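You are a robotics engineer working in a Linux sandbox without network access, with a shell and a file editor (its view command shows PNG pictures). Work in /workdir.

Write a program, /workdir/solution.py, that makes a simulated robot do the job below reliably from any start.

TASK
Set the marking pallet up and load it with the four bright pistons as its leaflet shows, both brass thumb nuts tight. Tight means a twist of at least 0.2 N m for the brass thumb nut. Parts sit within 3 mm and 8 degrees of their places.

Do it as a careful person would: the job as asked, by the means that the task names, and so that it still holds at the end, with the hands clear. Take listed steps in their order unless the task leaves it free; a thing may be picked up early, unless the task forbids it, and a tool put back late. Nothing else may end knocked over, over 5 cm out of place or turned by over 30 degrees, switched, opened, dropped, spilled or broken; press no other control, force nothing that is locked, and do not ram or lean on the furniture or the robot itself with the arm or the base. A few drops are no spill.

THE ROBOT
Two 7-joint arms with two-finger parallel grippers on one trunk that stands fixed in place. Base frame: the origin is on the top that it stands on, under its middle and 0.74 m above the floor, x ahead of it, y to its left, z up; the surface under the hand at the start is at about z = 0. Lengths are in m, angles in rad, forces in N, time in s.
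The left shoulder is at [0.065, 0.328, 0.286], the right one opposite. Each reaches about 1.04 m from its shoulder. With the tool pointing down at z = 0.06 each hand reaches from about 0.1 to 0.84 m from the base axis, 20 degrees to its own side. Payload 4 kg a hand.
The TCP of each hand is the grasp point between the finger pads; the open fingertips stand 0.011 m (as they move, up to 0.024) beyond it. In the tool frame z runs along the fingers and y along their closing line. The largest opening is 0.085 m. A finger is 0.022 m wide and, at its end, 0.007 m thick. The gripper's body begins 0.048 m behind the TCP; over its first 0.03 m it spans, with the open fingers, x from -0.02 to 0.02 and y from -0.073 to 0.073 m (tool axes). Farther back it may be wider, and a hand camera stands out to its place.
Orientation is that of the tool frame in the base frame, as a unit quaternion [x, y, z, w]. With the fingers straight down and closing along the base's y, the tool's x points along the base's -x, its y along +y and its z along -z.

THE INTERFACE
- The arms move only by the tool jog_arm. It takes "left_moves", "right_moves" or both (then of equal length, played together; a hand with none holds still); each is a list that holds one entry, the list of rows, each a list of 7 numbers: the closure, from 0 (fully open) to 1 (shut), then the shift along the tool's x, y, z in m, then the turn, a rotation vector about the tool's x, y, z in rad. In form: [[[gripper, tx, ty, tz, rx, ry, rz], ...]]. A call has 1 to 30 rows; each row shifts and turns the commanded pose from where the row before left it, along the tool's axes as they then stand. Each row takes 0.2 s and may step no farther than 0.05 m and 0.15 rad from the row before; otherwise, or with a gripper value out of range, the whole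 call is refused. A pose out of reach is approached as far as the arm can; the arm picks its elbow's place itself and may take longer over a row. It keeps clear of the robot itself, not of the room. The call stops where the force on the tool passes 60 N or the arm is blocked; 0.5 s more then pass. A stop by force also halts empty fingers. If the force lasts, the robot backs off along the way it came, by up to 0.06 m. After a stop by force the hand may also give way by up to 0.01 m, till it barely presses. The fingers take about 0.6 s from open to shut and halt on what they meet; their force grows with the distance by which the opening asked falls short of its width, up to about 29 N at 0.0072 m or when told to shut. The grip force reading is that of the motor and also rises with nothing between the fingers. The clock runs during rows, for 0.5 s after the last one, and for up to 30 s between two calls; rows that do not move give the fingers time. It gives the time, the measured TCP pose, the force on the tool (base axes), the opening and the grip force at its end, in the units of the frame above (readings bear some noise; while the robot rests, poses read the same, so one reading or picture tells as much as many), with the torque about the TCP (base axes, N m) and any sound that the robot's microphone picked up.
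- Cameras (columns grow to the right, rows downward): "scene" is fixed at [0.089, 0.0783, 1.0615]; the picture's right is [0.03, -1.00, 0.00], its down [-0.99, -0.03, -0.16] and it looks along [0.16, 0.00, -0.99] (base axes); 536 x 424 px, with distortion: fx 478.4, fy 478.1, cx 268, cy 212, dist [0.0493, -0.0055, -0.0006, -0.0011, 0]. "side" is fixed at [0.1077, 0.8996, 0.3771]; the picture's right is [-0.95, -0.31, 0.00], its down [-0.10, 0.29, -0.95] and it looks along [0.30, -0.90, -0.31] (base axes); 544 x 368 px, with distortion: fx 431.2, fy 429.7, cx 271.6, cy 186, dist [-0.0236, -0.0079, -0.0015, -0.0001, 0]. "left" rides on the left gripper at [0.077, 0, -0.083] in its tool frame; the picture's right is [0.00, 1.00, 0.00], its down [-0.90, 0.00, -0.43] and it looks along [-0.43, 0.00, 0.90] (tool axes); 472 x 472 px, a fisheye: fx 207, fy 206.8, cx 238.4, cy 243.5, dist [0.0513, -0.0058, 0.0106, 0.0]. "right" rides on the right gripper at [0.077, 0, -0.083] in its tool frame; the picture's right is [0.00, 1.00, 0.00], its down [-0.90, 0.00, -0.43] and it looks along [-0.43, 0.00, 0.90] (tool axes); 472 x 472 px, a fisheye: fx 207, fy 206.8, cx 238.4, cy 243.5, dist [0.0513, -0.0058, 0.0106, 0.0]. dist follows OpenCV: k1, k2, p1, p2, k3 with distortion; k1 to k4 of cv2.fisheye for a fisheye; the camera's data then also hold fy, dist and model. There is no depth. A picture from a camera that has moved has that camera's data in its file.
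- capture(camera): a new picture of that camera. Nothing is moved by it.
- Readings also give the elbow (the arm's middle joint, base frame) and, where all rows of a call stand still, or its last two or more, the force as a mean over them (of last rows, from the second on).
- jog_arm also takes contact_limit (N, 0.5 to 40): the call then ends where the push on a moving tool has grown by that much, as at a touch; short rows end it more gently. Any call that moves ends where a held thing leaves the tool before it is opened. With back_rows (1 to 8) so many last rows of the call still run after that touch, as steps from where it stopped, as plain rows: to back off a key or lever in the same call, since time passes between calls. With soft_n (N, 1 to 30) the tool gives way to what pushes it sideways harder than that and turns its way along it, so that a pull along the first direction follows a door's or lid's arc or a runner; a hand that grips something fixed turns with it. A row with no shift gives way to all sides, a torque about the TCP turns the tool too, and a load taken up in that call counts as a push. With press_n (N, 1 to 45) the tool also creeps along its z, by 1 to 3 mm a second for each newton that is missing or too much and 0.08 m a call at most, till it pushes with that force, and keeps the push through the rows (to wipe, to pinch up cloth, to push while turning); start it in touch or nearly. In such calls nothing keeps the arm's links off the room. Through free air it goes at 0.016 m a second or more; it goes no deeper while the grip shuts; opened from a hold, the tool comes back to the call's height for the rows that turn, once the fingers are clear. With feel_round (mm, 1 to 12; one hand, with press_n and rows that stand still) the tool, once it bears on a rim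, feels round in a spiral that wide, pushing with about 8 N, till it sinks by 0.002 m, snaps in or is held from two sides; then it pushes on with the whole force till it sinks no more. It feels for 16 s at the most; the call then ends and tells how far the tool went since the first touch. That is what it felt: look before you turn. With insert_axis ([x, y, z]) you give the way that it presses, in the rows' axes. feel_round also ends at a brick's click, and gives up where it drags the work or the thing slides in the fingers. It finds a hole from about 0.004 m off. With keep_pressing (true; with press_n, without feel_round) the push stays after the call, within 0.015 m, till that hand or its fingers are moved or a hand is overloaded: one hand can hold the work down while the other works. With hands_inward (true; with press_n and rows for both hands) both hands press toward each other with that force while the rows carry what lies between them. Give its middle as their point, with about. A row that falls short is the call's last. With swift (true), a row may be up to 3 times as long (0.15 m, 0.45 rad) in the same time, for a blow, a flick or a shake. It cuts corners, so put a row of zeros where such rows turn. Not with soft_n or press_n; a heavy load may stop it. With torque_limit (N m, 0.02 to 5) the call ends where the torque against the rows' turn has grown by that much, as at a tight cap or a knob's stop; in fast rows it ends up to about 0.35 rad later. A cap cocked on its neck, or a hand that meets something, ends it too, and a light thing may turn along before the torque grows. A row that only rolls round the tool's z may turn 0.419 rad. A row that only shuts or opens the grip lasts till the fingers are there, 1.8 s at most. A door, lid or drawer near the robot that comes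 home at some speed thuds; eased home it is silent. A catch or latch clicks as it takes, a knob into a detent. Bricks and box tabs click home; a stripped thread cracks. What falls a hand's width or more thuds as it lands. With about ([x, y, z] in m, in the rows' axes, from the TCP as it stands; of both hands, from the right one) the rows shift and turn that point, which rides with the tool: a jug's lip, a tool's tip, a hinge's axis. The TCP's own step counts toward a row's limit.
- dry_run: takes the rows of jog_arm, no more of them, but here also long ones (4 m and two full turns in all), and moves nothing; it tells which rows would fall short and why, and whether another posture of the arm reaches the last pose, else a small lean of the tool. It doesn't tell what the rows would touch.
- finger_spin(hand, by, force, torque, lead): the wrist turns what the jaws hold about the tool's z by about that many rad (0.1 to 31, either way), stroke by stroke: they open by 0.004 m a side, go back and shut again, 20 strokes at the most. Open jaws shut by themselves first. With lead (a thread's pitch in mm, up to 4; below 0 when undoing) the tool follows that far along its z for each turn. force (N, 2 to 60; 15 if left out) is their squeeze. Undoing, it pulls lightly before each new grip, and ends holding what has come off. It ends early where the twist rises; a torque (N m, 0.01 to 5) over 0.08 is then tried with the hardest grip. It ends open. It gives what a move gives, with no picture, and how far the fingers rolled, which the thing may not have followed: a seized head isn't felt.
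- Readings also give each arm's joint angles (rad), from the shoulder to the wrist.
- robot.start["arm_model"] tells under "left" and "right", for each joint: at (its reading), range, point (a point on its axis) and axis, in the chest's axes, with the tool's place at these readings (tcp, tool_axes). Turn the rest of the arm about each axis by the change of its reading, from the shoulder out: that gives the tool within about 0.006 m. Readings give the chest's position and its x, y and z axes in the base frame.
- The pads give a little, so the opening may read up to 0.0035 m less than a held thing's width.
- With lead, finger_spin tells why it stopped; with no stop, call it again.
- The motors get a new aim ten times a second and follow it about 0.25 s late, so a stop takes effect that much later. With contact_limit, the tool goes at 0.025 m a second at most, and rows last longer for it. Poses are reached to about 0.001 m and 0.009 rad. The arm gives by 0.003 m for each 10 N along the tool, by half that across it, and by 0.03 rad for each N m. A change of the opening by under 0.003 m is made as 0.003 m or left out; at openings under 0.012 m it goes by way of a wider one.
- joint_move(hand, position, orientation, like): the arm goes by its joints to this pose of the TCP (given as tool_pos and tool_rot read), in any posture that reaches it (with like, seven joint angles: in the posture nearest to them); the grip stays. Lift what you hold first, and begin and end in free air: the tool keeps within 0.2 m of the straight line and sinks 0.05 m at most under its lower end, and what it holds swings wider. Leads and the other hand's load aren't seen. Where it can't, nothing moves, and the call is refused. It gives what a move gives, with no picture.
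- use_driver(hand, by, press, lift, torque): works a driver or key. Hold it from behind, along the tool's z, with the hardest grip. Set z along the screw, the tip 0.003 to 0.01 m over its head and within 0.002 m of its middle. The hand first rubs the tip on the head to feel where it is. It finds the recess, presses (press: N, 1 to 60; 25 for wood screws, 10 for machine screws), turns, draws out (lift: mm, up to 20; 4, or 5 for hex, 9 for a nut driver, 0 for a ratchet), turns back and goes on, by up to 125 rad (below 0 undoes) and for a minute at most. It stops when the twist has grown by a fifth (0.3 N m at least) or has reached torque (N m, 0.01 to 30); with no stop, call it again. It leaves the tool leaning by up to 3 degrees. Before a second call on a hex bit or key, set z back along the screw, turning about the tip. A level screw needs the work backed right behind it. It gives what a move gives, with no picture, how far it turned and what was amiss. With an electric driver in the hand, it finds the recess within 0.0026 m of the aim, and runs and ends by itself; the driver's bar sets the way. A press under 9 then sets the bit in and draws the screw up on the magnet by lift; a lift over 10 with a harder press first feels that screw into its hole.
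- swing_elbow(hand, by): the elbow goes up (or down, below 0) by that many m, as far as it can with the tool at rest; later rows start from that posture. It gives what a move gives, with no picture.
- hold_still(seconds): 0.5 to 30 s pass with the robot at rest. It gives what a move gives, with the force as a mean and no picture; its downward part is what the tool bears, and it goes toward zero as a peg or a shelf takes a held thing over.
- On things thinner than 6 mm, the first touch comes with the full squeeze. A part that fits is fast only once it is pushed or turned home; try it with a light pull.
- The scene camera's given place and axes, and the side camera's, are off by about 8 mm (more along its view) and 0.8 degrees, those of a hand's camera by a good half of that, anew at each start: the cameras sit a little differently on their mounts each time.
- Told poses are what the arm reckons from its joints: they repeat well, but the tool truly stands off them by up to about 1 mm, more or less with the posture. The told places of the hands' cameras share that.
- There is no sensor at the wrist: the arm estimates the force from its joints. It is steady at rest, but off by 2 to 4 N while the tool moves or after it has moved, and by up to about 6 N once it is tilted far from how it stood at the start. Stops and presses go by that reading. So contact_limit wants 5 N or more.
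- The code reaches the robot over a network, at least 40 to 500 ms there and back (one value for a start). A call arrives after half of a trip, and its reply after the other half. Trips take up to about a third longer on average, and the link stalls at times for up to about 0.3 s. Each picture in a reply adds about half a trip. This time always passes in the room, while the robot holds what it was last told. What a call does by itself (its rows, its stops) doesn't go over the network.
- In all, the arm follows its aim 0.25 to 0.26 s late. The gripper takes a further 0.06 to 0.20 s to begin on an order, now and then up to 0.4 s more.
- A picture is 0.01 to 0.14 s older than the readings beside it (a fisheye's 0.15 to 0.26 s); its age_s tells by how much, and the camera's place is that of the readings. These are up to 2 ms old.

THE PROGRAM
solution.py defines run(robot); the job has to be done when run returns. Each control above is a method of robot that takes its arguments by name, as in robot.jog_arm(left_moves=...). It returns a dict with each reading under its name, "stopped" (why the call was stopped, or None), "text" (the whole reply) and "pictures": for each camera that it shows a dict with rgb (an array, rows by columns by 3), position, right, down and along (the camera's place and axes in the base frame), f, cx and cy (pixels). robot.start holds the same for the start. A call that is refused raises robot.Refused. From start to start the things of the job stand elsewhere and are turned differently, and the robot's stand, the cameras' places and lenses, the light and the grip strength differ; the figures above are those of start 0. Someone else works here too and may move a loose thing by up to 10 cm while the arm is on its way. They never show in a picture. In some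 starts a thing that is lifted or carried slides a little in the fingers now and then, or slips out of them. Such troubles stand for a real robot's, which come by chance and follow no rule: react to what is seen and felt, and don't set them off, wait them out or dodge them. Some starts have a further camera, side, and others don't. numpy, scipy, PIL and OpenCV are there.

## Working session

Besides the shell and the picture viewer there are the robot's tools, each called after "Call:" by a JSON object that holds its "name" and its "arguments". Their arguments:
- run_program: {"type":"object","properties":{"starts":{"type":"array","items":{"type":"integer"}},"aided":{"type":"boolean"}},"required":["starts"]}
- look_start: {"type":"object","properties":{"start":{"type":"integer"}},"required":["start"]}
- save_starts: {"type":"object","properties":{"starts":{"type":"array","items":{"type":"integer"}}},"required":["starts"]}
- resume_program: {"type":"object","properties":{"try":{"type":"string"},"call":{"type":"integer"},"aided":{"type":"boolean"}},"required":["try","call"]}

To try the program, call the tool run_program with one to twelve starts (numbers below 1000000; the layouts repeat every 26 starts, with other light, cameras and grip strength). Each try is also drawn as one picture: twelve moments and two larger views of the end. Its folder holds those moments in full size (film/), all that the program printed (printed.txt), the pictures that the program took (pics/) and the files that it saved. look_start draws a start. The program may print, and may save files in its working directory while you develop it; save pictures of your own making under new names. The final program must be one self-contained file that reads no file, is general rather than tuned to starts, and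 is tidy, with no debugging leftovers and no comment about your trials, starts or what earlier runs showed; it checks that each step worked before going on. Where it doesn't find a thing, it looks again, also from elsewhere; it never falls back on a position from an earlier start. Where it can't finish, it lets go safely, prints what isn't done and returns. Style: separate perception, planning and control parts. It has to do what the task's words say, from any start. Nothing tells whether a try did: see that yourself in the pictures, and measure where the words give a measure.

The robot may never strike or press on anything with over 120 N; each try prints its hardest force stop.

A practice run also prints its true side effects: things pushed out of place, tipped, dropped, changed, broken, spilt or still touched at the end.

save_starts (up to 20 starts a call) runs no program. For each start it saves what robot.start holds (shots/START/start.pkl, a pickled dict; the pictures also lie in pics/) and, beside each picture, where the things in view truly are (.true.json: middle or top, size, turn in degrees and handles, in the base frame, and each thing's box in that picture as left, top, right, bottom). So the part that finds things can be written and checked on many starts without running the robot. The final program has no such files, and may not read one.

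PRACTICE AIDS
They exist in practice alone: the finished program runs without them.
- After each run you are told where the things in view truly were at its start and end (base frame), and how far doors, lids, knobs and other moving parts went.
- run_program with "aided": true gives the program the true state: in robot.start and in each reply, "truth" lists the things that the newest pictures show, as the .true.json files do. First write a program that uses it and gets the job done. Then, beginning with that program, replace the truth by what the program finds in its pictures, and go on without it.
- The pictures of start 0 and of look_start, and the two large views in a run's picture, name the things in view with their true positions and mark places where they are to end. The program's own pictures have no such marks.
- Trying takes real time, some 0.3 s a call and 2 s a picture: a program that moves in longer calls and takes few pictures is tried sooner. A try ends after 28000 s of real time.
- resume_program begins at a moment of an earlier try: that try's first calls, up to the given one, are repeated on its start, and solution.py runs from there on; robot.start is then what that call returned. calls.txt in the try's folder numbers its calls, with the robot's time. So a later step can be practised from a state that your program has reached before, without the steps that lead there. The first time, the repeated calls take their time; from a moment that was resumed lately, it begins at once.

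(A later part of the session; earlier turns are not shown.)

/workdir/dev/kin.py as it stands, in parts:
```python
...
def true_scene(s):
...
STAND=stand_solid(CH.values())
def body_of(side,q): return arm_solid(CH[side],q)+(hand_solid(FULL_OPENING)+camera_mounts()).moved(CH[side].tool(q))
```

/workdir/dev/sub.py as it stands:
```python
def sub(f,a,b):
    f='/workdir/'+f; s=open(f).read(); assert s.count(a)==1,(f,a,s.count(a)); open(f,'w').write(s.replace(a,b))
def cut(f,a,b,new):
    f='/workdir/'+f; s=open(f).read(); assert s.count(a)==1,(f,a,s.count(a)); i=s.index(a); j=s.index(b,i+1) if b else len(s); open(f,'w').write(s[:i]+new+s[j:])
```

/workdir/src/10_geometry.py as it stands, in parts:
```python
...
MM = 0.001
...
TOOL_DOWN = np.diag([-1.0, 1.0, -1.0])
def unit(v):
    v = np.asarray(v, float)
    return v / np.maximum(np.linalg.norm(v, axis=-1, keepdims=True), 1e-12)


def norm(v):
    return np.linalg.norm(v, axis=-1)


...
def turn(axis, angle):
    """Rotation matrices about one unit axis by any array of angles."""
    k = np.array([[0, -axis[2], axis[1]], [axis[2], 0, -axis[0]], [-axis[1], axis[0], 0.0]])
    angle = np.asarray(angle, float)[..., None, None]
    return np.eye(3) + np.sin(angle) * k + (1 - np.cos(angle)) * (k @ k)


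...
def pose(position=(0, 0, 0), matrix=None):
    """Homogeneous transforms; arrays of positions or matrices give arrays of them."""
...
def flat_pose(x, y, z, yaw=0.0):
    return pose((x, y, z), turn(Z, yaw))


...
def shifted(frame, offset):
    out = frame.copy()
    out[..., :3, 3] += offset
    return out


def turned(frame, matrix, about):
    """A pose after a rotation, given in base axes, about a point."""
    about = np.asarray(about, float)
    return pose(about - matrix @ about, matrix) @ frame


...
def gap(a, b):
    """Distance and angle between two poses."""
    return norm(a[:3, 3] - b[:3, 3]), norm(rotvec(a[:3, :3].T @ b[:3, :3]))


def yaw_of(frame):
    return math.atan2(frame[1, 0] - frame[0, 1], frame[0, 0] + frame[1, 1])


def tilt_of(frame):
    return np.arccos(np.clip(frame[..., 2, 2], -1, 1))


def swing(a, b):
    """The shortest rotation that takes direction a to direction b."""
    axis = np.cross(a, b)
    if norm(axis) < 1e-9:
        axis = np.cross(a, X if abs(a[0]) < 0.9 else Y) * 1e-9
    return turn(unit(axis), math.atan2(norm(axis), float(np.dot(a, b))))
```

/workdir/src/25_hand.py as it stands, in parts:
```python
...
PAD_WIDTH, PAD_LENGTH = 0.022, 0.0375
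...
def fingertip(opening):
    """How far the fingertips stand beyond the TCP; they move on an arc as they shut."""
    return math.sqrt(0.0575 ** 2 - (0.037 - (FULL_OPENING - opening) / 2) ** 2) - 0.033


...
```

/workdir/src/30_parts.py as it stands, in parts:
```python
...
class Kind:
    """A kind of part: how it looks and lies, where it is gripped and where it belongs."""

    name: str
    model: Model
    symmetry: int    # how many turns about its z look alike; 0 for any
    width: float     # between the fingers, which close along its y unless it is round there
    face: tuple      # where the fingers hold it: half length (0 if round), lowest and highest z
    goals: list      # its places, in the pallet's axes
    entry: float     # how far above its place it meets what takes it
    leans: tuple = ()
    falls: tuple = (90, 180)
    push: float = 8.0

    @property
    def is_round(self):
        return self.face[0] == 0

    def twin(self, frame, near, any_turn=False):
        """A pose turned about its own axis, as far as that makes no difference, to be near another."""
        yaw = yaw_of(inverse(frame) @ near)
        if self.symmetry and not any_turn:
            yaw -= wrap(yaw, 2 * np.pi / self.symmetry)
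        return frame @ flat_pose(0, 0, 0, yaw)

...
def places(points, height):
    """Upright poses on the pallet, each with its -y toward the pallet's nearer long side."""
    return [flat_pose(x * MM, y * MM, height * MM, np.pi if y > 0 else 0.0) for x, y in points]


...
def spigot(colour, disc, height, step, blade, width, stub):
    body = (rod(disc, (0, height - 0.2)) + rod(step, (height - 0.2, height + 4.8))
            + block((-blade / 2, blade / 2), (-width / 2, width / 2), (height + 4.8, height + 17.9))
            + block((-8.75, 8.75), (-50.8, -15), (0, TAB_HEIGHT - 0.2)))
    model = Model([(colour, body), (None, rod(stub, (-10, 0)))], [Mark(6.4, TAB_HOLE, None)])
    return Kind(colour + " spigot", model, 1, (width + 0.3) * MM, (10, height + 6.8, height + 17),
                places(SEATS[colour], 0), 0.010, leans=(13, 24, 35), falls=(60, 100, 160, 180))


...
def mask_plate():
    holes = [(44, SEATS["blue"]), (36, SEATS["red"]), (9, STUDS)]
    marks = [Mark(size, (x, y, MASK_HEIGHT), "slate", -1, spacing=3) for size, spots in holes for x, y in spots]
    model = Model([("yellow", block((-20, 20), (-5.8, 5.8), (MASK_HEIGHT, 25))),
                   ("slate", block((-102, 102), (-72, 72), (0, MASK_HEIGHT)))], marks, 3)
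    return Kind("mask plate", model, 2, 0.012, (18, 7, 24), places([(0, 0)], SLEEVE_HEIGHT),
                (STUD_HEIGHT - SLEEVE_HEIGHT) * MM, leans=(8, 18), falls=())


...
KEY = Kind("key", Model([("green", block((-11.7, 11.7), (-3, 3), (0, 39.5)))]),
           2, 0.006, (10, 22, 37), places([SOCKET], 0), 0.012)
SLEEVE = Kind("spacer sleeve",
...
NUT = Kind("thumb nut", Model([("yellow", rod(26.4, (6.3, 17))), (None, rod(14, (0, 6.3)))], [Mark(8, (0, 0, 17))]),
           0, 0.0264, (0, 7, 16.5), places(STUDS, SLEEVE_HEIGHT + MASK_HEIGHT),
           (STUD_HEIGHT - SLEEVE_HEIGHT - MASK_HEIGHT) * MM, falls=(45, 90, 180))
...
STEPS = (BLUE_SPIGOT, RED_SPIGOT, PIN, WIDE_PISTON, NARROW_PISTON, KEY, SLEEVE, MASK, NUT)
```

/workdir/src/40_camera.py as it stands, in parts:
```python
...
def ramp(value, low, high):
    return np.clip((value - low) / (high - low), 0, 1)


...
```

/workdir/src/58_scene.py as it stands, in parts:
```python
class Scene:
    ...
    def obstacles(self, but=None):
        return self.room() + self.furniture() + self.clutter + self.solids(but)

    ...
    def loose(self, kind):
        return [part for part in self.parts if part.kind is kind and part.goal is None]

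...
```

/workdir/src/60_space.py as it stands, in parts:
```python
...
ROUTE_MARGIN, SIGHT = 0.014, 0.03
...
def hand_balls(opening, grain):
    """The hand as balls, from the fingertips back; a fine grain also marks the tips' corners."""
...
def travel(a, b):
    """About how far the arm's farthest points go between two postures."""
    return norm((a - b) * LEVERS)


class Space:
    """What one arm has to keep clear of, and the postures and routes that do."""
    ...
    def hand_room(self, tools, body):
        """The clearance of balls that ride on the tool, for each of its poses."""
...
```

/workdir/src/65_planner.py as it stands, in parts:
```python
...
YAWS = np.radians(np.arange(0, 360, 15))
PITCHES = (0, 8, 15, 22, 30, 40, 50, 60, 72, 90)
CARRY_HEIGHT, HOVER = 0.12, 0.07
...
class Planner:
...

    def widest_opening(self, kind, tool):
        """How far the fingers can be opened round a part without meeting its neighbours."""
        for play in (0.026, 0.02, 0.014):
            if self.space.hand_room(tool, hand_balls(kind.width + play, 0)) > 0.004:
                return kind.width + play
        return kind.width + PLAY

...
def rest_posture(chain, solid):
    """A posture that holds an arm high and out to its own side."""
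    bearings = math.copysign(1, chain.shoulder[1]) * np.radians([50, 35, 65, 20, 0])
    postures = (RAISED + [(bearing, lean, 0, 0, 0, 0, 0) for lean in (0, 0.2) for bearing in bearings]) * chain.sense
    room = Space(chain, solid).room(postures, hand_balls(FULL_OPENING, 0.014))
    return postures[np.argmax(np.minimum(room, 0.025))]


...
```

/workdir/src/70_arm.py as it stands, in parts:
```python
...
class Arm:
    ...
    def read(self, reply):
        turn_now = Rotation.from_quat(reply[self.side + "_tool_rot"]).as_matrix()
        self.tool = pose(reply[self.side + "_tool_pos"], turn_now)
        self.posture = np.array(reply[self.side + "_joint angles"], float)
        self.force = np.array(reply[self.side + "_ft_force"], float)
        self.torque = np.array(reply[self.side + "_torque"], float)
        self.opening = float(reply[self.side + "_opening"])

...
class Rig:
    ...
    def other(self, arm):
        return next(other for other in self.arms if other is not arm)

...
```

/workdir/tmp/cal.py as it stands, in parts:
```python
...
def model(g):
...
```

```bash
cd /workdir && cat dev/lib.py dev/kin.py dev/replay.py dev/collect.py dev/sub.py; ls runs tmp
```

```text
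import glob,pickle,sys,json,time
sys.path.insert(0,"/workdir"); from tools_truth import truth,start
for f in sorted(glob.glob('/workdir/src/*.py')): exec(compile(open(f).read(),f,'exec'))
np.set_printoptions(precision=3,suppress=True,linewidth=200)
def rec(f):
    d=pickle.load(open(f,'rb')); v=View(d['pic'],robot_of(d['r'],eye=d['pic']['position'])); v.tool=d['T']; v.op=d['op']; v.hand=hand_solid(d['op']).moved(d['T']); v.r=d['r']; return v
S0=start(0); CH={s:Chain(S0['arm_model'][s],S0['chest position']) for s in('left','right')}
def robot_of(r,eye):
    out=stand_solid(CH.values())
    for s in CH:
        T=pose(r[s+'_tool_pos'],Rotation.from_quat(r[s+'_tool_rot']).as_matrix())
        out+=arm_solid(CH[s],np.array(r[s+'_joint angles']))+(hand_solid(r[s+'_opening'])+camera_mounts()).moved(T)
    return out[out.distances(np.array(eye,float))>.012]
def start_views(s):
    r=start(s); return [View(p,robot_of(r,p['position'])) for p in r['pictures'].values()]
def crop(v,c,half,n=450,gamma=1):
    uv=v.project(c); h=half/v.pixel_size(c); s=n/(2*h)
    M=np.array([[s,0,n/2-s*uv[0]],[0,s,n/2-s*uv[1]]])
    im=cv2.warpAffine(v.rgb,M,(n,n),flags=cv2.INTER_CUBIC)
    return (255*np.clip(im/255,0,1)**gamma).astype(np.uint8)[...,::-1].copy(),M
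def overlay(v,model,F,blockers,half=None,n=450,gamma=.7,c=None):
    im,M=crop(v,apply(F,model.middle) if c is None else c,half or model.radius*1.15,n,gamma)
    e=find_edges(v,model,F,blockers,1.5)
    for p,h,t in zip(v.project(e.points)@M[:,:2].T+M[:,2],e.hits(),e.weights>.5):
        cv2.circle(im,(int(p[0]*8),int(p[1]*8)),12 if t else 8,((0,255,0) if t else (255,255,0)) if h>.5 else (255,0,255),-1,cv2.LINE_AA,3)
    return im
def grid(ims,cols):
    ims=list(ims)
    while len(ims)%cols: ims.append(np.zeros_like(ims[0]))
    return np.vstack([np.hstack(ims[i:i+cols]) for i in range(0,len(ims),cols)])
def show(F): return '(%.1f %.1f %.1f) yaw %.1f tilt %.1f'%(*(F[:3,3]*1000),np.degrees(yaw_of(F)),np.degrees(tilt_of(F)))
def dims(make,x0,obs,free=None,rounds=4,spread=(3,3,3,3,3,10),prior=2.0):
    """obs: list of [frame, sights, spread?]; refine the sizes x and all frames"""
    x=np.array(x0,float); free=list(range(len(x))) if free is None else free
    for it in range(rounds):
        m=make(x); rows=[];res=[];W=[]; sp=[np.full(len(free),prior)]
        for k,o in enumerate(obs):
            s=o[2] if len(o)>2 else spread
            o[0]=fit_edges(m,o[0],o[1],s,(2,1.5) if it else (4,3,2,1.5)).frame
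            sp.append(np.r_[np.array(s[:3])*MM,np.radians(s[3:])]+1e-7)
            for v,b in o[1]:
                e=find_edges(v,m,o[0],b,2 if it<2 else 1.5)
                if not len(e.points): continue
                J=np.zeros((len(e.points),len(free)+6*len(obs))); J[:,len(free)+6*k:len(free)+6*k+6]=e.jacobian(pose(apply(o[0],m.middle)))
                from scipy.spatial import cKDTree
                eye=apply(inverse(o[0]),v.eye)
                allp=lambda m:np.vstack([m.creases[0],m.solid.flanks(eye,m.spacing)[0]]+[k.points for k in m.marks])
                P0=allp(m); idx=cKDTree(P0).query(apply(inverse(o[0]),e.points))[1]
                for j,i in enumerate(free):
                    for h in (1e-4,-1e-4):
                        y=x.copy(); y[i]+=h; P1=allp(make(y))
                        if len(P1)==len(P0): J[:,j]=(((P1-P0)[idx]@o[0][:3,:3].T)*e.slopes).sum(1)/h; break
                rows.append(J);res.append(e.offsets);W.append(e.found)
        sp=np.concatenate(sp); J=np.vstack(rows); r=np.concatenate(res); W=np.concatenate(W)
        st=robust_step(J,r,W,sp,0*sp,.8 if it<2 else .5); x[free]+=st[:len(free)]
        for k,o in enumerate(obs):
            A=pose(apply(o[0],m.middle)); o[0]=A@twist(st[len(free)+6*k:len(free)+6*k+6])@inverse(A)@o[0]
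    sd=np.sqrt(np.diag(np.linalg.inv((J.T*W/.25)@J+np.diag(sp**-2.))))[:len(free)]
    print('dims',np.round(x,2),'\n  sd',np.round(sd,2),'res',np.median(np.abs(r-J@st)[W>.5]).round(3)); return x
NAMES={'blue spigot':BLUE_SPIGOT,'red spigot':RED_SPIGOT,'index pin':PIN,'wide bright piston':WIDE_PISTON,'narrow bright piston':NARROW_PISTON,'spacer sleeve':SLEEVE,'mask plate':MASK}
def bbox_centre(p):
    h=p.kind.model.hull; return apply(p.frame,(h.min(0)+h.max(0))/2)
def compare(parts,things):
    things=[t for t in things if t['name'] in NAMES]; used=set()
    for p in sorted(parts,key=lambda p:p.kind.name):
        c=bbox_centre(p); m=[(norm(c-t['centre']),i) for i,t in enumerate(things) if NAMES[t['name']] is p.kind]
        txt=''
        if m:
            d,i=min(m); t=things[i]
            if d<.03:
                used.add(i); dy=wrap(np.degrees(yaw_of(p.frame))-t['yaw'],360/p.kind.symmetry) if p.kind.symmetry else 0
                txt='err %s yaw %.1f tilt %.1f'%(((c-t['centre'])*1000).round(1),dy,np.degrees(tilt_of(p.frame))-t['tilt'])
            else: txt='FALSE'
        print('   %-14s %s sc %.2f gr %.2f %s %s'%(p.kind.name,show(p.frame),p.score,p.grain*1000,'S' if p.spread==STEADY else 'L',txt))
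    for i,t in enumerate(things):
        if i not in used: print('   MISSED',t['name'],t['centre'],t['tilt'])
def unpk(x):
    t,d=x
    if t=='V':
        v=View.__new__(View); vars(v).update(d); v.rgb=v.rgb.astype(np.float32); v.layers={}; v.open=None; v.blockers=Solid(); v.valid=(np.hypot(*(np.indices((472,472))-v.centre[::-1,None,None]))<=239).astype(np.float32); return v
    return Solid(**d) if t=='S' else d
def load_obs(f): return [[[unpk(x) for x in r] for r in L] for L in pickle.load(open(f,'rb'))]
exec(open('/workdir/dev/lib.py').read())
LAY=pickle.load(open('/workdir/tmp/layouts.pkl','rb'))
def true_scene(s):
    sc=Scene(); vars(sc).update(LAY[s]); T=truth(s)
    P=[t for t in T if t['name']=='marking pallet'][0]; sc.pallet=flat_pose(*P['centre'][:2],PALLET_TOP,np.radians(P['yaw']))
    sl=sorted([t['centre'] for t in T if t['name']=='spacer sleeve'],key=lambda c:-c[1])[0]
    sc.kit=flat_pose(sl[0]-.076,sl[1]-.072,KIT_TOP,np.pi/2)
    dx=sl[0]+.11-sc.leaflets[0][0,3]
    for t in T:
        if t['name'] in NAMES:
            k=NAMES[t['name']]; R=turn(Z,np.radians(t['yaw']))@turn(X,np.radians(t['tilt'])); h=k.model.hull
            F=pose(np.array(t['centre'])-R@((h.min(0)+h.max(0))/2),R)
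            if t['tilt']>5: F[2,3]-=min(0,apply(F,h)[:,2].min())
            sc.parts.append(Part(k,F,STEADY,1))
    for k,(x,y),yaw in ((NUT,(-73,127),0),(NUT,(-15,127),0),(KEY,(58,101),np.pi/2)):
        sc.parts.append(Part(k,flat_pose(sc.kit[0,3]+y*MM,sc.kit[1,3]-x*MM,KIT_TOP,yaw),STEADY,1))
    return sc
STAND=stand_solid(CH.values())
def body_of(side,q): return arm_solid(CH[side],q)+(hand_solid(FULL_OPENING)+camera_mounts()).moved(CH[side].tool(q))
"""exec this, then: job=replay('runs/009_start17', upto=N, src=False). Uses the run's own solution.py unless src=True."""
import sys,pickle,glob,os,time,io,contextlib
sys.path.insert(0,'/workdir')
import numpy as np, cv2
class End(BaseException): pass
PICS={}
def load_log(d):
    out=[]
    for g in sorted(glob.glob(d+'/log_*.pkl')):
        f=open(g,'rb')
        while True:
            try: out.append(pickle.load(f))
            except Exception: break
    for g in glob.glob(d+'/pics/*.png'): PICS[int(cv2.imread(g).sum())]=g
    return out
def decode(r):
    r=dict(r); r['pictures']={c:{**p,'rgb':cv2.imread(PICS[p['rgb']])[...,::-1].copy()} for c,p in r.get('pictures',{}).items()}; return r
class Fake:
    replay=1
    class Refused(Exception): pass
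    def __init__(s,d,upto): s.log=load_log(d); s.start=decode(s.log[0][2]); s.i=0; s.upto=upto
    def __getattr__(s,name):
        def call(**kw):
            s.i+=1
            if s.i>=len(s.log) or DEV['n']>s.upto: raise End
            n,k,r=s.log[s.i]
            if n!=name: print('DIVERGED at',DEV['n'],n,name); raise End
            if isinstance(r,str): raise s.Refused(r)
            return decode(r)
        return call
def load_code(d,src=False):
    text=open(d+'/solution.py').read()
    if src:
        import build; text=build.source()+text[text.index('\nRESUME ='):]
    exec(compile(text,'sol','exec'),globals())
    lib=open('/workdir/dev/lib.py').read()
    exec(lib[lib.index('def crop('):],globals())
def play(d,upto=10**6,quiet=True):
    with contextlib.redirect_stdout(io.StringIO() if quiet else sys.stdout):
        try: run(Fake(d,upto))
        except End: pass
        except Trouble as e: print('TROUBLE',e,file=sys.stderr)
    return DEV['job']
"""python3 dev/collect.py runs/X out.pkl : all sightings of a run"""
exec(open('/workdir/dev/replay.py').read())
d=sys.argv[1]; load_code(d,False)
OB=[]
def pk(v): return ('V',{k:(x.astype(np.uint8) if k=='rgb' else None if k=='valid' else x) for k,x in vars(v).items() if k not in('layers','open','blockers')})
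def up(r,t,sc,v,focus=None):
    for p in sc.parts:
        if p.goal is None and (p is focus or (v.pixel_size(p.middle)<.0011 and sc.in_sight(v,p))):
            OB.append([('D',(DEV['n'],'loose',STEPS.index(p.kind),p.frame)),pk(v),('S',vars(sc.sight(v,p)[1]))])
trace(Scene,'update',up)
trace(Scene,'find_held',lambda r,t,sc,v,k,tool,hold: OB.append([('D',(DEV['n'],'held',STEPS.index(k),tool@r.frame)),pk(v),('S',vars(v.blockers))]))
trace(Scene,'find_seated',lambda r,t,sc,v,k,F: OB.append([('D',(DEV['n'],'seated',STEPS.index(k),r.frame)),pk(v),('S',vars(sc.sight(v)[1]))]))
j=play(d,quiet=True)
pickle.dump([OB],open(sys.argv[2],'wb')); print(len(OB))
def sub(f,a,b):
    f='/workdir/'+f; s=open(f).read(); assert s.count(a)==1,(f,a,s.count(a)); open(f,'w').write(s.replace(a,b))
def cut(f,a,b,new):
    f='/workdir/'+f; s=open(f).read(); assert s.count(a)==1,(f,a,s.count(a)); i=s.index(a); j=s.index(b,i+1) if b else len(s); open(f,'w').write(s[:i]+new+s[j:])
runs:
003_start19
004_start0
005_start0
006_start0
007_start10
008_start10
009_start17
010_start17
011_start17
012_start17
013_start17
014_start17
015_start17
016_start17
017_start17
018_start17
019_start17
020_start10
020_start4
020_start6

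tmp:
a.png
b.png
cal.py
cal0R.pkl
cal10L.pkl
cal2.py
col.py
d.py
e.py
k1.txt
k2.txt
layouts.pkl
leaf.py
leaf00.png
leaf02.png
leaf10.png
leaf12.png
leaf20.png
left.png
m.png
m0.png
m12.png
m18.png
m24.png
m6.png
o.txt
obs12.pkl
obs16.pkl
obs17.pkl
pal12.pkl
pal16.pkl
pin4.pkl
r.py
right.png
room.py
room2.py
scene.png
side.png
t.py
t1.py
t2.py
t3.py
v.png
v1.py
v2.py
v3.py
v4.py
```

```bash
cd /workdir && head -c 3000 tmp/k2.txt; echo; cat tmp/t3.py | head -40; cat tools_truth.py; grep -v "^  #\|held sup\|pallet sup\|== STATE\|focus\|seated" runs/020_start6/printed.txt | tail -40
```

```text
9 blu:L0.4/p0 blu:L2.4/p0 red:L0.5/p0 red:L0.5/p0 ind:L1.0/p8/R2 ind:L1.7/p22/R2 ind:L0.7/p8/R2 ind:L1.5/p15(4s) wid:L2.6/p22(5s) wid:L3.7/p30/R2(6s) nar:L0.2/p0 nar:L1.3/p15/R2 key:L0.4/p0 spa:L0.5/p8 spa:L0.5/p8 mas:L0.6/p0/R2 thu:L1.0/p0 thu:L1.0/p0 29s
14 blu:L0.4/p0 blu:L0.2/p0/R2 red:L3.2/p8/r2/R2 red:L2.5/p15 ind:L1.0/p8/R2 ind:L1.1/p0 ind:L0.6/p0 ind:L0.5/p0/R2 wid:L0.9/p15/R2 wid:L0.6/p8 nar:L1.2/p22 nar:L3.2/p30/R2(3s) key:L0.7/p8/R2 spa:L0.5/p8 spa:L0.4/p0 mas:L0.4/p0/R2 thu:L0.9/p0 thu:L0.7/p0 13s
25 blu:L1.3/p8 blu:L1.9/p0 red:L0.8/p0 red:L1.1/p8/r2/R2 ind:L0.7/p0/R2 ind:L0.8/p0/r2/R4 ind:L0.7/p8/R2 ind:L9.0/p60/r2/R2 wid:L2.5/p22(5s) wid:L0.9/p15 nar:L2.1/p30/R2 nar:L1.8/p15(4s) key:L1.0/p8 spa:L0.4/p0 spa:L0.8/p15 mas:L0.4/p0/R2 thu:L0.8/p0 thu:L1.4/p8 21s

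exec(open('dev/lib.py').read())
mount,pal=pickle.load(open('tmp/cal10L.pkl','rb'))
sc=Scene(); V=start_views(10); sc.read_layout(V); print(sc.bench_end); sc.pallet=pal
W=[rec(f'runs/007_start10/{n}.pkl') for n in 'palL_0 palL_1 palL_2 palL_3 kit_0 kit_1 kit_2 kit_3 red_hover blue_hover pin_hover sleeve_hover narrow_hover'.split()]
for v in W: v.frame=v.told@mount; v.trust=1
sc.read_layout(V+W[:6]); print(sc.bench_end,show(sc.kit),[show(l) for l in sc.leaflets])
for i,v in enumerate(W):
    t=time.time(); sc.views.append(v); sc.update(v); print(i,len(sc.parts),'%.1f s'%(time.time()-t))
    if i in(3,12): compare(sc.parts,truth(10))
ims=[overlay(v,LEAFLET,sc.leaflets[0],v.blockers,half=.3) for v in W[:4]]+[overlay(v,KIT,sc.kit,v.blockers,half=.25) for v in W[3:7]]
cv2.imwrite('tmp/a.png',grid(ims,4))
import json,pickle,glob,numpy as np
def truth(s):
    out=[]
    for f in sorted(glob.glob(f'/workdir/shots/{s}/pics/*.true.json')):
        for t in json.load(open(f))['things']:
            if not any(o['name']==t['name'] and o['centre']==t['centre'] for o in out): out.append(t)
    return sorted(out,key=lambda t:t['name'])
def start(s): return pickle.load(open(f'/workdir/shots/{s}/start.pkl','rb'))
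     - wide piston (153.9 149.0 0.0) yaw 26.7 tilt 0.0 sc 1.03 gr 0.84 S
the wide piston is not where it was seen
     + wide piston (133.7 195.2 -0.0) yaw 29.8 tilt 0.0 sc 0.90 gr 1.09 S
     + narrow piston (164.4 -13.0 -1.1) yaw -175.0 tilt 88.0 sc 0.59 gr 1.32 L
     + wide piston (231.9 -160.5 -0.0) yaw -79.9 tilt 0.0 sc 0.70 gr 1.87 S
     + wide piston (243.1 -253.1 46.0) yaw 0.0 tilt 180.0 sc 0.55 gr 2.41 S
== PICK wide piston (133.7 195.2 -0.0) yaw 29.8 tilt 0.0 sc 0.90 gr 1.09 S left cost 2.8 pitch 22 goal 4.5s
== PUT (205.0 498.9 24.0) yaw 90.2 tilt 0.0 cost 0.7
== PICK narrow piston (43.4 428.5 0.0) yaw -64.0 tilt 0.0 sc 0.88 gr 1.19 S left cost 3.8 pitch 30 goal 3.5s
== PUT (205.8 419.3 31.0) yaw -89.7 tilt 0.0 cost 0.3
== PICK narrow piston (29.1 237.3 0.0) yaw 0.7 tilt 0.0 sc 0.80 gr 1.02 S left cost 2.9 pitch 30 goal 2.1s
     - narrow piston (132.1 212.1 -0.0) yaw -64.1 tilt 0.0 sc 0.55 gr 0.86 S
the narrow piston is not where it was seen
== PICK narrow piston (28.7 237.2 0.0) yaw 56.3 tilt 0.0 sc 0.88 gr 0.86 S left cost 4.1 pitch 30 goal 5.7s
== PUT (285.3 500.0 31.0) yaw 90.3 tilt 0.0 cost 0.5
     - narrow piston (285.8 499.4 30.9) yaw 90.2 tilt 0.2 sc 0.43 gr 0.98 S
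== INSPECT
     + narrow piston (557.5 690.5 21.2) yaw -157.5 tilt 74.2 sc 0.57 gr 2.26 L
     + narrow piston (465.8 633.0 20.8) yaw -153.4 tilt 75.8 sc 0.72 gr 1.61 L
     + narrow piston (101.3 843.0 22.3) yaw 81.4 tilt 90.9 sc 0.55 gr 2.23 L
     + narrow piston (284.4 501.1 31.0) yaw 92.8 tilt 0.0 sc 0.85 gr 1.64 S
     - narrow piston (101.3 843.0 22.3) yaw 81.4 tilt 90.9 sc 0.55 gr 2.23 L
== PICK key (360.9 642.2 20.0) yaw 91.2 tilt 0.0 sc 0.76 gr 0.81 S left cost 0.3 pitch 0 STAGE 0.3s
     - narrow piston (557.5 690.5 21.2) yaw -157.5 tilt 74.2 sc 0.57 gr 2.26 L
     - narrow piston (465.8 633.0 20.8) yaw -153.4 tilt 75.8 sc 0.65 gr 1.61 L
== PUT (60.0 760.0 -0.0) yaw -150.0 tilt 0.0 cost 0.3
== PICK key (59.6 758.9 -0.6) yaw -150.8 tilt 0.3 sc 0.99 gr 0.84 S left cost 0.0 pitch 0 STAGE 0.1s
== PUT (60.0 760.0 0.0) yaw -150.0 tilt 0.0 cost 0.0
== PICK key (58.4 759.1 -0.8) yaw -151.3 tilt 0.1 sc 0.98 gr 0.85 S left cost 0.0 pitch 0 STAGE 0.1s
== PUT (60.0 760.0 0.0) yaw -150.0 tilt 0.0 cost 0.0
== PICK key (60.1 759.6 -0.2) yaw -151.4 tilt 0.1 sc 0.97 gr 0.84 S left cost 0.0 pitch 0 STAGE 0.1s
== PUT (60.0 760.0 0.0) yaw -150.0 tilt 0.0 cost 0.0
== PICK key (58.7 758.9 -0.2) yaw -150.8 tilt 0.2 sc 1.00 gr 0.84 S left cost 0.0 pitch 0 STAGE 0.1s
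== PUT (60.0 760.0 -0.0) yaw -150.0 tilt 0.0 cost 0.0
== PICK key (59.1 759.7 -0.3) yaw -150.2 tilt 0.1 sc 1.00 gr 0.84 S left cost 0.0 pitch 0 STAGE 0.1s
== PUT (60.0 760.0 0.0) yaw -150.0 tilt 0.0 cost 0.0
== PICK key (59.1 758.0 0.3) yaw -152.0 tilt 0.2 sc 0.99 gr 0.84 S left cost 0.0 pitch 0 STAGE 0.1s
== PUT (60.0 760.0 0.0) yaw -150.0 tilt 0.0 cost 0.0
Not done: 1 x key, 2 x spacer sleeve, 1 x mask plate, 2 x thumb nut
real 585 s cpu 107 s calls 456
```

```bash
cd /workdir && ls runs/020_start6 runs/020_start6/film | head -80; ls shots/6 shots/6/pics
```

```text
runs/020_start6:
calls.txt
film
film.png
log_00.pkl
log_01.pkl
log_02.pkl
log_03.pkl
pics
printed.txt
solution.py
state_031.pkl
state_053.pkl
state_077.pkl
state_098.pkl
state_119.pkl
state_143.pkl
state_166.pkl
state_188.pkl
state_210.pkl
state_231.pkl
state_239.pkl
state_263.pkl
state_283.pkl
state_287.pkl
state_310.pkl
state_322.pkl
state_341.pkl
state_360.pkl
state_379.pkl
state_398.pkl
state_417.pkl
state_436.pkl

runs/020_start6/film:
00_0s.png
01_40s.png
02_101s.png
03_132s.png
04_166s.png
05_211s.png
06_283s.png
07_364s.png
08_453s.png
09_574s.png
10_754s.png
11_921s.png
shots/6:
pics
start.pkl

shots/6/pics:
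000_left.json
000_left.png
000_left.true.json
000_right.json
000_right.png
000_right.true.json
000_scene.json
000_scene.png
000_scene.true.json
000_side.json
000_side.png
000_side.true.json
```

View /workdir/runs/020_start6/film.png

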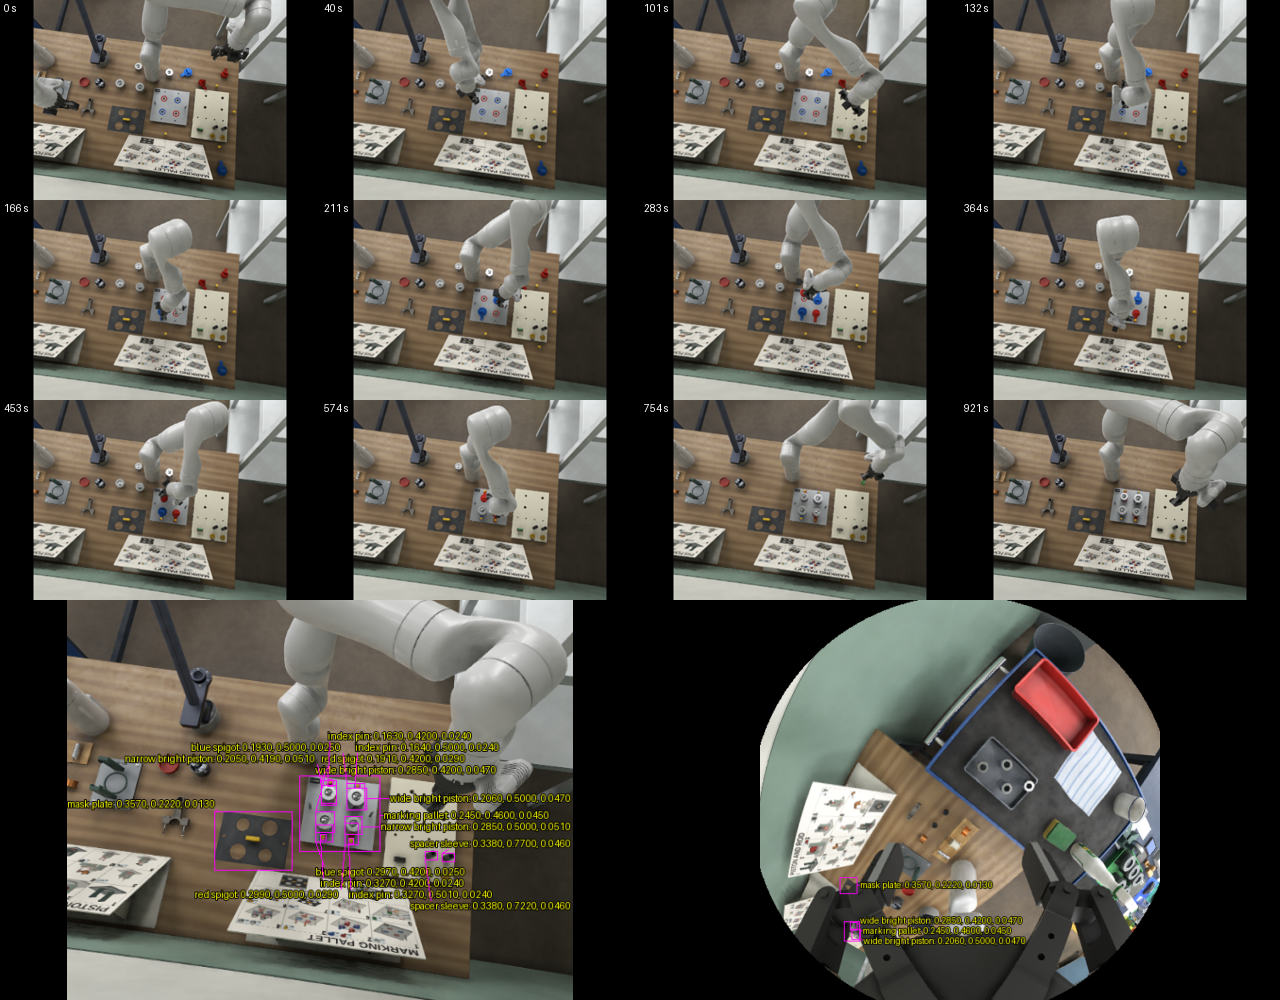

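```bash
cd /workdir && cp -r src tmp/src_020 && cat > tmp/e.py <<'EOF'
exec(open('dev/sub.py').read())
P='src/30_parts.py'
sub(P,'''    face: tuple      # where the fingers hold it: half length (0 if round), lowest and highest z
''','''    face: tuple      # where the fingers hold it: length along its x (0 if round), lowest and highest z
''')
sub(P,'''    def twin(self, frame, near, any_turn=False):''','''    def width_in(self, hold):
        """What lies between the fingers when it sits like this in the tool's axes."""
        return self.width if self.is_round or abs(hold[1, 1]) > 0.7 else self.face[0] * MM

    def twin(self, frame, near, any_turn=False):''')
sub(P,"(10, height + 6.8, height + 17)","(blade, height + 6.8, height + 17)")
sub(P,"0.012, (18, 7, 24)","0.012, (40, 7, 24)")
sub(P,"2, 0.006, (10, 22, 37)","2, 0.006, (23.4, 22, 37)")
cut('src/65_planner.py','PITCHES = ','    def widest_opening','''PITCHES = (0, 8, 15, 22, 30, 40, 50, 60, 72, 90, 120, 150)
CARRY_HEIGHT, HOVER = 0.12, 0.07
PLAY, LEAST_ROOM = 0.009, 0.0012


def lean_cost(angle):
    return 0.5 * (angle / math.radians(25)) ** 2


def pad_fits(kind, length, width, pitch):
    """Costs and poses, closing along y, in which the pads cover a good part of a face."""
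    low, high = np.array(kind.face[1:]) * MM
    across = np.linspace(-1, 1, 9) * min(length / 2, 0.45 * PAD_WIDTH)
    face, below = (np.stack(np.broadcast_arrays(across[:, None], 0, heights), axis=-1).reshape(-1, 3)
                   for heights in (np.linspace(low, high, 12), low - np.linspace(0.6, 8, 6) * MM))
    tip, matrix, options = fingertip(width), turn(Y, math.radians(pitch)) @ TOOL_DOWN, []
    for aside, depth in itertools.product((0, -3.5, 3.5, -7, 7), np.arange(0, 14, 0.5)):
        grasp = pose((low + high) / 2 * Z - matrix @ [aside * MM, 0, tip - depth * MM], matrix)
        on_face, too_low = ((np.abs(p[:, 0]) < PAD_WIDTH / 2) & (p[:, 2] < tip)
                            for p in (apply(inverse(grasp), points) for points in (face, below)))
        if on_face.mean() > 0.42 and (abs(pitch) >= 90 or not too_low.any()):
            options.append((2.5 * (1 - on_face.mean()) + 0.012 * aside ** 2 - 0.002 * depth, aside, depth, grasp))
    chosen = []
    for option in sorted(options, key=lambda o: o[0]):
        if all(option[1] != other[1] or abs(option[2] - other[2]) > 1.9 for other in chosen):
            chosen.append(option)
    return [(cost, grasp) for cost, _, _, grasp in chosen]


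@functools.lru_cache(maxsize=None)
def grasps_of(kind):
    """Costs and poses of the tool in a part's axes; a flat handle can also be held by its ends."""
    length, own, found = kind.face[0] * MM, Space(None, kind.model.solid), []
    sides = [(0.0, length, kind.width, 0.0)] + [(np.pi / 2, kind.width, length, 3.0)] * (length > 0)
    for (yaw, along, width, extra), pitch in itertools.product(sides, {s * p for p in PITCHES for s in (-1, 1)}):
        for cost, grasp in pad_fits(kind, along, width, pitch):
            grasp = flat_pose(0, 0, 0, yaw) @ grasp
            if own.hand_room(grasp, hand_balls(width + PLAY, 0)) > LEAST_ROOM:
                found.append((cost + extra, grasp))
    return found


def approaches(part):
    """Turns of a grasp about the part's axis, skews that the fingers take out as they shut, and costs."""
    kind, frame = part.kind, part.frame
    yaws, rolls = YAWS if kind.is_round else YAWS[::12], [0.0]
    if kind.is_round and 0.2 < tilt_of(frame) < 2.9:
        yaws = yaws + math.atan2(frame[2, 1], frame[2, 0])
    elif not kind.symmetry:
        yaws = yaws - yaw_of(frame)
    elif kind.leans and kind.falls and apply(frame, kind.model.hull)[:, 2].min() < 5 * MM:
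        rolls = np.radians([0, -7, 7, -14, 14])
    yaws, rolls = (v.ravel() for v in np.meshgrid(yaws, rolls))
    pivot = pose(np.mean(kind.face[1:]) * MM * Z)
    bore_hidden = np.abs(np.cos(yaws)) * (kind.is_round and kind.symmetry > 0)
    return (pose(matrix=turn(Z, yaws)), pivot @ pose(matrix=turn(X, rolls)) @ inverse(pivot),
            1.5 * bore_hidden + 50 * rolls ** 2)


def squared(kind, hold):
    """How a part sits in the tool's axes once the pads have turned and centred it."""
    across = hold[1, :3] * ([1, 1, 0] if kind.is_round else Y if abs(hold[1, 1]) > 0.7 else X)
    centre = apply(hold, np.mean(kind.face[1:]) * MM * Z)
    return shifted(turned(hold, swing(hold[:3, :3] @ unit(across), Y), centre), -centre[1] * Y)


def can_spin(hold):
    """Whether a nut that is held like this turns nearly about its own axis as the wrist rolls."""
    return hold[2, 2] < -math.cos(math.radians(9)) and norm(apply(hold, 0.012 * Z)[:2]) < 0.003


def least_lift(kind):
    return max(kind.entry + 0.008, 0.03)


def carry_lift(kind, frame):
    """How far a part in this pose has to rise to be carried."""
    return max(CARRY_HEIGHT - apply(frame, kind.model.hull)[:, 2].min(), 0.04)


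@dataclass
class Target:
    """Poses that all put a part at one of its places, or on the bench with the cost of going on from there."""

    frames: np.ndarray
    goal: np.ndarray = None
    cost: float = 0.0

    def tools(self, kind, holds):
        """The tool's poses for each hold; where a round part's turn doesn't matter, it isn't heeded."""
        if kind.is_round and (self.goal is None or not kind.symmetry):
            holds = holds @ pose(matrix=turn(Z, -np.arctan2(holds[:, 1, 0], holds[:, 1, 1])))
        return self.frames @ inverse(holds)[:, None]


def place_target(kind, pallet, goal):
    yaws = np.arange(kind.symmetry) * 2 * np.pi / kind.symmetry if kind.symmetry else YAWS
    return Target(pallet @ goal @ pose(matrix=turn(Z, yaws)), goal)


def bench_targets(kind, spots, lying):
    """The different ways of putting a part at some spots of the bench, upright or on its side."""
    tipped = turn(Y if kind.is_round else X, lying * np.pi / 2)
    if kind.is_round and not lying:
        ways = [turn(Z, YAWS)]
    else:
        twins = turn(Z, YAWS[::12] if kind.symmetry != 1 else YAWS[:1])
        ways = [turn(Z, yaw) @ tipped @ twins for yaw in YAWS[:24 if lying else 24 // kind.symmetry:3]]
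    height = -(kind.model.hull @ tipped[2]).min()
    return [Target(pose(spot + height * Z - turns @ kind.model.middle * [1, 1, 0], turns))
            for spot in spots for turns in ways]


@dataclass
class Station:
    """A pose of the tool at a part, the posture from which it gets there, and the part in the tool's axes."""

    tool: np.ndarray
    entry: np.ndarray
    cost: float
    target: Target
    hold: np.ndarray


class Planner:
    """Chooses how one arm takes, puts and views things."""

    def __init__(self, chain, solid, posture):
        self.space, self.posture = Space(chain, solid), posture

    def stations(self, width, tools, entries, *onward):
        """Costs of working at these poses, and the postures at their entries."""
        costs, postures = np.full(len(tools), np.inf), np.zeros((len(tools), 7))
        body, leans = hand_balls(width + PLAY, 0), np.pi - tilt_of(tools)
        todo = np.nonzero((apply(tools, body[body[:, 3] > 0.01, :3])[..., 2].min(axis=-1) > 0.01) & (leans < 1.4))[0]
        room = self.space.hand_room(tools[todo], body) if len(todo) else np.zeros(0)
        todo, room = todo[room > LEAST_ROOM], room[room > LEAST_ROOM]
        if len(todo):
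            cost, _, postures[todo], *_ = self.space.postures(*(poses[todo] for poses in (tools, entries, *onward)))
            free = np.min([self.space.hand_room(poses[todo], hand_balls(width + PLAY, 0.012))
                           for poses in (entries, *onward)], axis=0)
            cost += lean_cost(leans[todo]) + ramp(room, 0.008, 0) + ramp(free, SIGHT, 0)
            costs[todo] = np.where(free > 0, cost, np.inf)
        return costs, postures

    def drops(self, kind, holds, targets):
        """For each hold and each pose of some targets: the cost, the tool's pose, the entry and the target."""
        tools = np.concatenate([target.tools(kind, holds) for target in targets], axis=1)
        owners = [target for target in targets for _ in target.frames]
        lifts = np.concatenate([[carry_lift(kind, t.frames[0]) * Z] * len(t.frames) for t in targets])
        costs, postures = self.stations(kind.width_in(holds[0]), tools.reshape(-1, 4, 4),
                                        shifted(tools, lifts).reshape(-1, 4, 4))
        costs = costs.reshape(tools.shape[:2]) + [target.cost for target in owners]
        return costs, tools, postures.reshape(*costs.shape, 7), owners

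    def placing(self, kind, hold, targets):
        """The best way to put a part, held in this pose of the tool's axes, at one of some targets."""
        (costs,), (tools,), (postures,), owners = self.drops(kind, hold[None], targets)
        costs += 0.5 * travel(postures, self.posture)
        i = np.argmin(costs)
        return Station(tools[i], postures[i], costs[i], owners[i], hold) if np.isfinite(costs[i]) else None

    def grasps_for(self, kind, targets, count=12):
        """Some of the best grasps of each pitch with which a part can be put at one of its places."""
        spins = pose(matrix=turn(Z, YAWS[:1] if not kind.symmetry else YAWS[:12] if kind.is_round else YAWS[::12]))
        found = {}
        for cost, grasp in sorted(grasps_of(kind), key=lambda option: option[0]):
            alike = found.setdefault(tuple(grasp[:3, 2].round(2)), [])
            if (len(alike) < 2 and (kind is not NUT or can_spin(inverse(grasp)))
                    and np.isfinite(self.drops(kind, inverse(spins @ grasp), targets)[0]).any()):
                alike.append((cost, grasp))
        return sum(found.values(), [])

    def picking(self, part, targets, grasps, shunned=(), limit=np.inf):
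        """The best way to take a part so that it can then be put at one of some targets."""
        kind, best = part.kind, None
        spins, skews, extra = approaches(part)
        tilts = tilt_of(np.array([part.frame] + [target.frames[0] for target in targets]))
        options = []
        for cost, grasp in grasps:
            leaning = lean_cost(np.pi - tilt_of(grasp) - tilts)
            options.append((cost + leaning[0] + leaning[1:] + [t.cost + 0.3 for t in targets], cost, grasp))
        for least, grasp_cost, grasp in sorted(options, key=lambda option: option[0].min()):
            hopeful = [target for target, cost in zip(targets, least) if cost < limit and
                       (kind is not NUT or target.goal is None or can_spin(inverse(grasp)))]
            if not hopeful:
                continue
            tools = part.frame @ skews @ spins @ grasp
            costs, postures = self.stations(kind.width_in(inverse(grasp)), tools, tools @ pose(-HOVER * Z),
                                            shifted(tools, least_lift(kind) * Z))
            costs += grasp_cost + extra + 0.3 * travel(postures, self.posture) + 3 * tools[:, 2, 1] ** 2
            for tool in shunned:
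                costs += [5.0 * (gap(tool, other)[0] < 0.02 and gap(tool, other)[1] < 0.4) for other in tools]
            usable = [i for i in np.argsort(costs)[:48 // len(hopeful[0].frames)] if costs[i] < limit]
            if usable:
                holds = inverse(spins[usable] @ grasp)
                totals, _, ends, owners = self.drops(kind, holds, hopeful)
                totals += costs[usable, None] + 0.3 * travel(postures[usable, None], ends)
                i, j = np.unravel_index(np.argmin(totals), totals.shape)
                if totals[i, j] < limit:
                    limit = totals[i, j]
                    best = Station(tools[usable[i]], postures[usable[i]], limit, owners[j], holds[i])
        return best

''')
sub('src/65_planner.py','''    def widest_opening(self, kind, tool):''','''    def widest_opening(self, width, tool):''')
sub('src/65_planner.py','''hand_balls(kind.width + play, 0)) > 0.004:
                return kind.width + play
        return kind.width + PLAY''','''hand_balls(width + play, 0)) > 0.004:
                return width + play
        return width + PLAY''')
EOF
python3 tmp/e.py && cat > tmp/t.py <<'EOF'
exec(open('dev/kin.py').read())
for k in STEPS:
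    t=time.time(); G=grasps_of(k); print(k.name,len(G),'%.1fs'%(time.time()-t), sorted({(int(round(180-np.degrees(tilt_of(g)))),int(abs(g[1,1])<.5)) for c,g in G}))
s=6; sc=true_scene(s)
def load_upto(sc,kind):
    for k in STEPS:
        if k is kind: break
        for p,g in zip(sc.loose(k),k.goals): p.goal=g; p.frame=sc.pallet@g
load_upto(sc,KEY)
rest={a:rest_posture(CH[a],sc.obstacles()+STAND) for a in CH}
p=sc.loose(KEY)[0]
for a,o in (('left','right'),('right','left')):
    pl=Planner(CH[a],sc.obstacles(p)+STAND+body_of(o,rest[o]),rest[a])
    T=[place_target(KEY,sc.pallet,g) for g in KEY.goals]
    t=time.time(); G=pl.grasps_for(KEY,T); print(a,time.time()-t)
    for c,g in G:
        st=pl.placing(KEY,inverse(g),T); print('   %.1f pitch %.0f cross %d total %.1f'%(c,180-np.degrees(tilt_of(g)),abs(g[1,1])<.5,st.cost+c), 'room %.1f'%(1000*pl.space.hand_room(st.tool,hand_balls(KEY.width_in(inverse(g))+PLAY,0))),st.entry)
EOF
python3 tmp/t.py
```

```text
blue spigot 238 0.6s [(0, 0), (0, 1), (8, 0), (8, 1), (15, 0), (15, 1), (22, 0), (22, 1), (30, 0), (30, 1), (40, 0), (40, 1), (50, 0), (50, 1), (60, 0), (60, 1), (72, 0), (72, 1), (90, 0), (90, 1)]
red spigot 244 0.6s [(0, 0), (0, 1), (8, 0), (8, 1), (15, 0), (15, 1), (22, 0), (22, 1), (30, 0), (30, 1), (40, 0), (40, 1), (50, 0), (50, 1), (60, 0), (60, 1), (72, 0), (72, 1), (90, 0), (90, 1)]
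index pin 496 0.4s [(0, 0), (8, 0), (15, 0), (22, 0), (30, 0), (40, 0), (50, 0), (60, 0), (72, 0), (90, 0), (120, 0), (150, 0)]
wide piston 573 0.5s [(0, 0), (8, 0), (15, 0), (22, 0), (30, 0), (40, 0), (50, 0), (60, 0), (72, 0), (90, 0), (120, 0), (150, 0)]
narrow piston 573 0.4s [(0, 0), (8, 0), (15, 0), (22, 0), (30, 0), (40, 0), (50, 0), (60, 0), (72, 0), (90, 0), (120, 0), (150, 0)]
key 886 0.7s [(0, 0), (0, 1), (8, 0), (8, 1), (15, 0), (15, 1), (22, 0), (22, 1), (30, 0), (30, 1), (40, 0), (40, 1), (50, 0), (50, 1), (60, 0), (60, 1), (72, 0), (72, 1), (90, 0), (90, 1), (120, 0), (120, 1), (150, 0), (150, 1)]
spacer sleeve 624 0.4s [(0, 0), (8, 0), (15, 0), (22, 0), (30, 0), (40, 0), (50, 0), (60, 0), (72, 0), (90, 0), (120, 0), (150, 0)]
mask plate 514 0.8s [(0, 0), (0, 1), (8, 0), (8, 1), (15, 0), (15, 1), (22, 0), (22, 1), (30, 0), (30, 1), (40, 0), (40, 1), (50, 0), (50, 1), (60, 0), (60, 1), (72, 0), (72, 1)]
thumb nut 457 0.4s [(0, 0), (8, 0), (15, 0), (22, 0), (30, 0), (40, 0), (50, 0), (60, 0), (72, 0), (90, 0), (120, 0), (150, 0)]
left 1.8807196617126465
   1.0 pitch 40 cross 0 total 4.1 room 2.3 [-1.618  0.375 -0.529  2.345 -0.151  1.097  2.743]
   1.2 pitch 40 cross 0 total 4.1 room 2.2 [-1.621  0.38  -0.526  2.331 -0.144  1.107  2.743]
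   1.0 pitch 40 cross 0 total 3.7 room 2.3 [-1.15   0.318  0.056  2.361 -0.271  1.145 -0.161]
   1.2 pitch 40 cross 0 total 3.8 room 2.2 [-1.161  0.323  0.052  2.347 -0.265  1.153 -0.161]
   3.4 pitch 30 cross 1 total 6.6 room 3.4 [ 0.38   0.241  0.66   2.351  0.003  1.102 -2.841]
   3.6 pitch 30 cross 1 total 6.7 room 2.4 [ 0.374  0.249  0.652  2.34  -0.001  1.106 -2.84 ]
   3.4 pitch 30 cross 1 total 5.6 room 3.4 [-0.198  0.218 -0.031  2.333  0.1    1.11   0.098]
   3.6 pitch 30 cross 1 total 5.8 room 2.4 [-0.194  0.226 -0.029  2.322  0.098  1.114  0.097]
   4.6 pitch 40 cross 1 total 7.4 room 2.1 [ 0.258  0.392  0.519  2.25  -0.003  1.223 -2.845]
   4.6 pitch 40 cross 1 total 7.0 room 2.1 [-0.157  0.368 -0.014  2.236  0.102  1.233  0.073]
right 2.595463514328003
```

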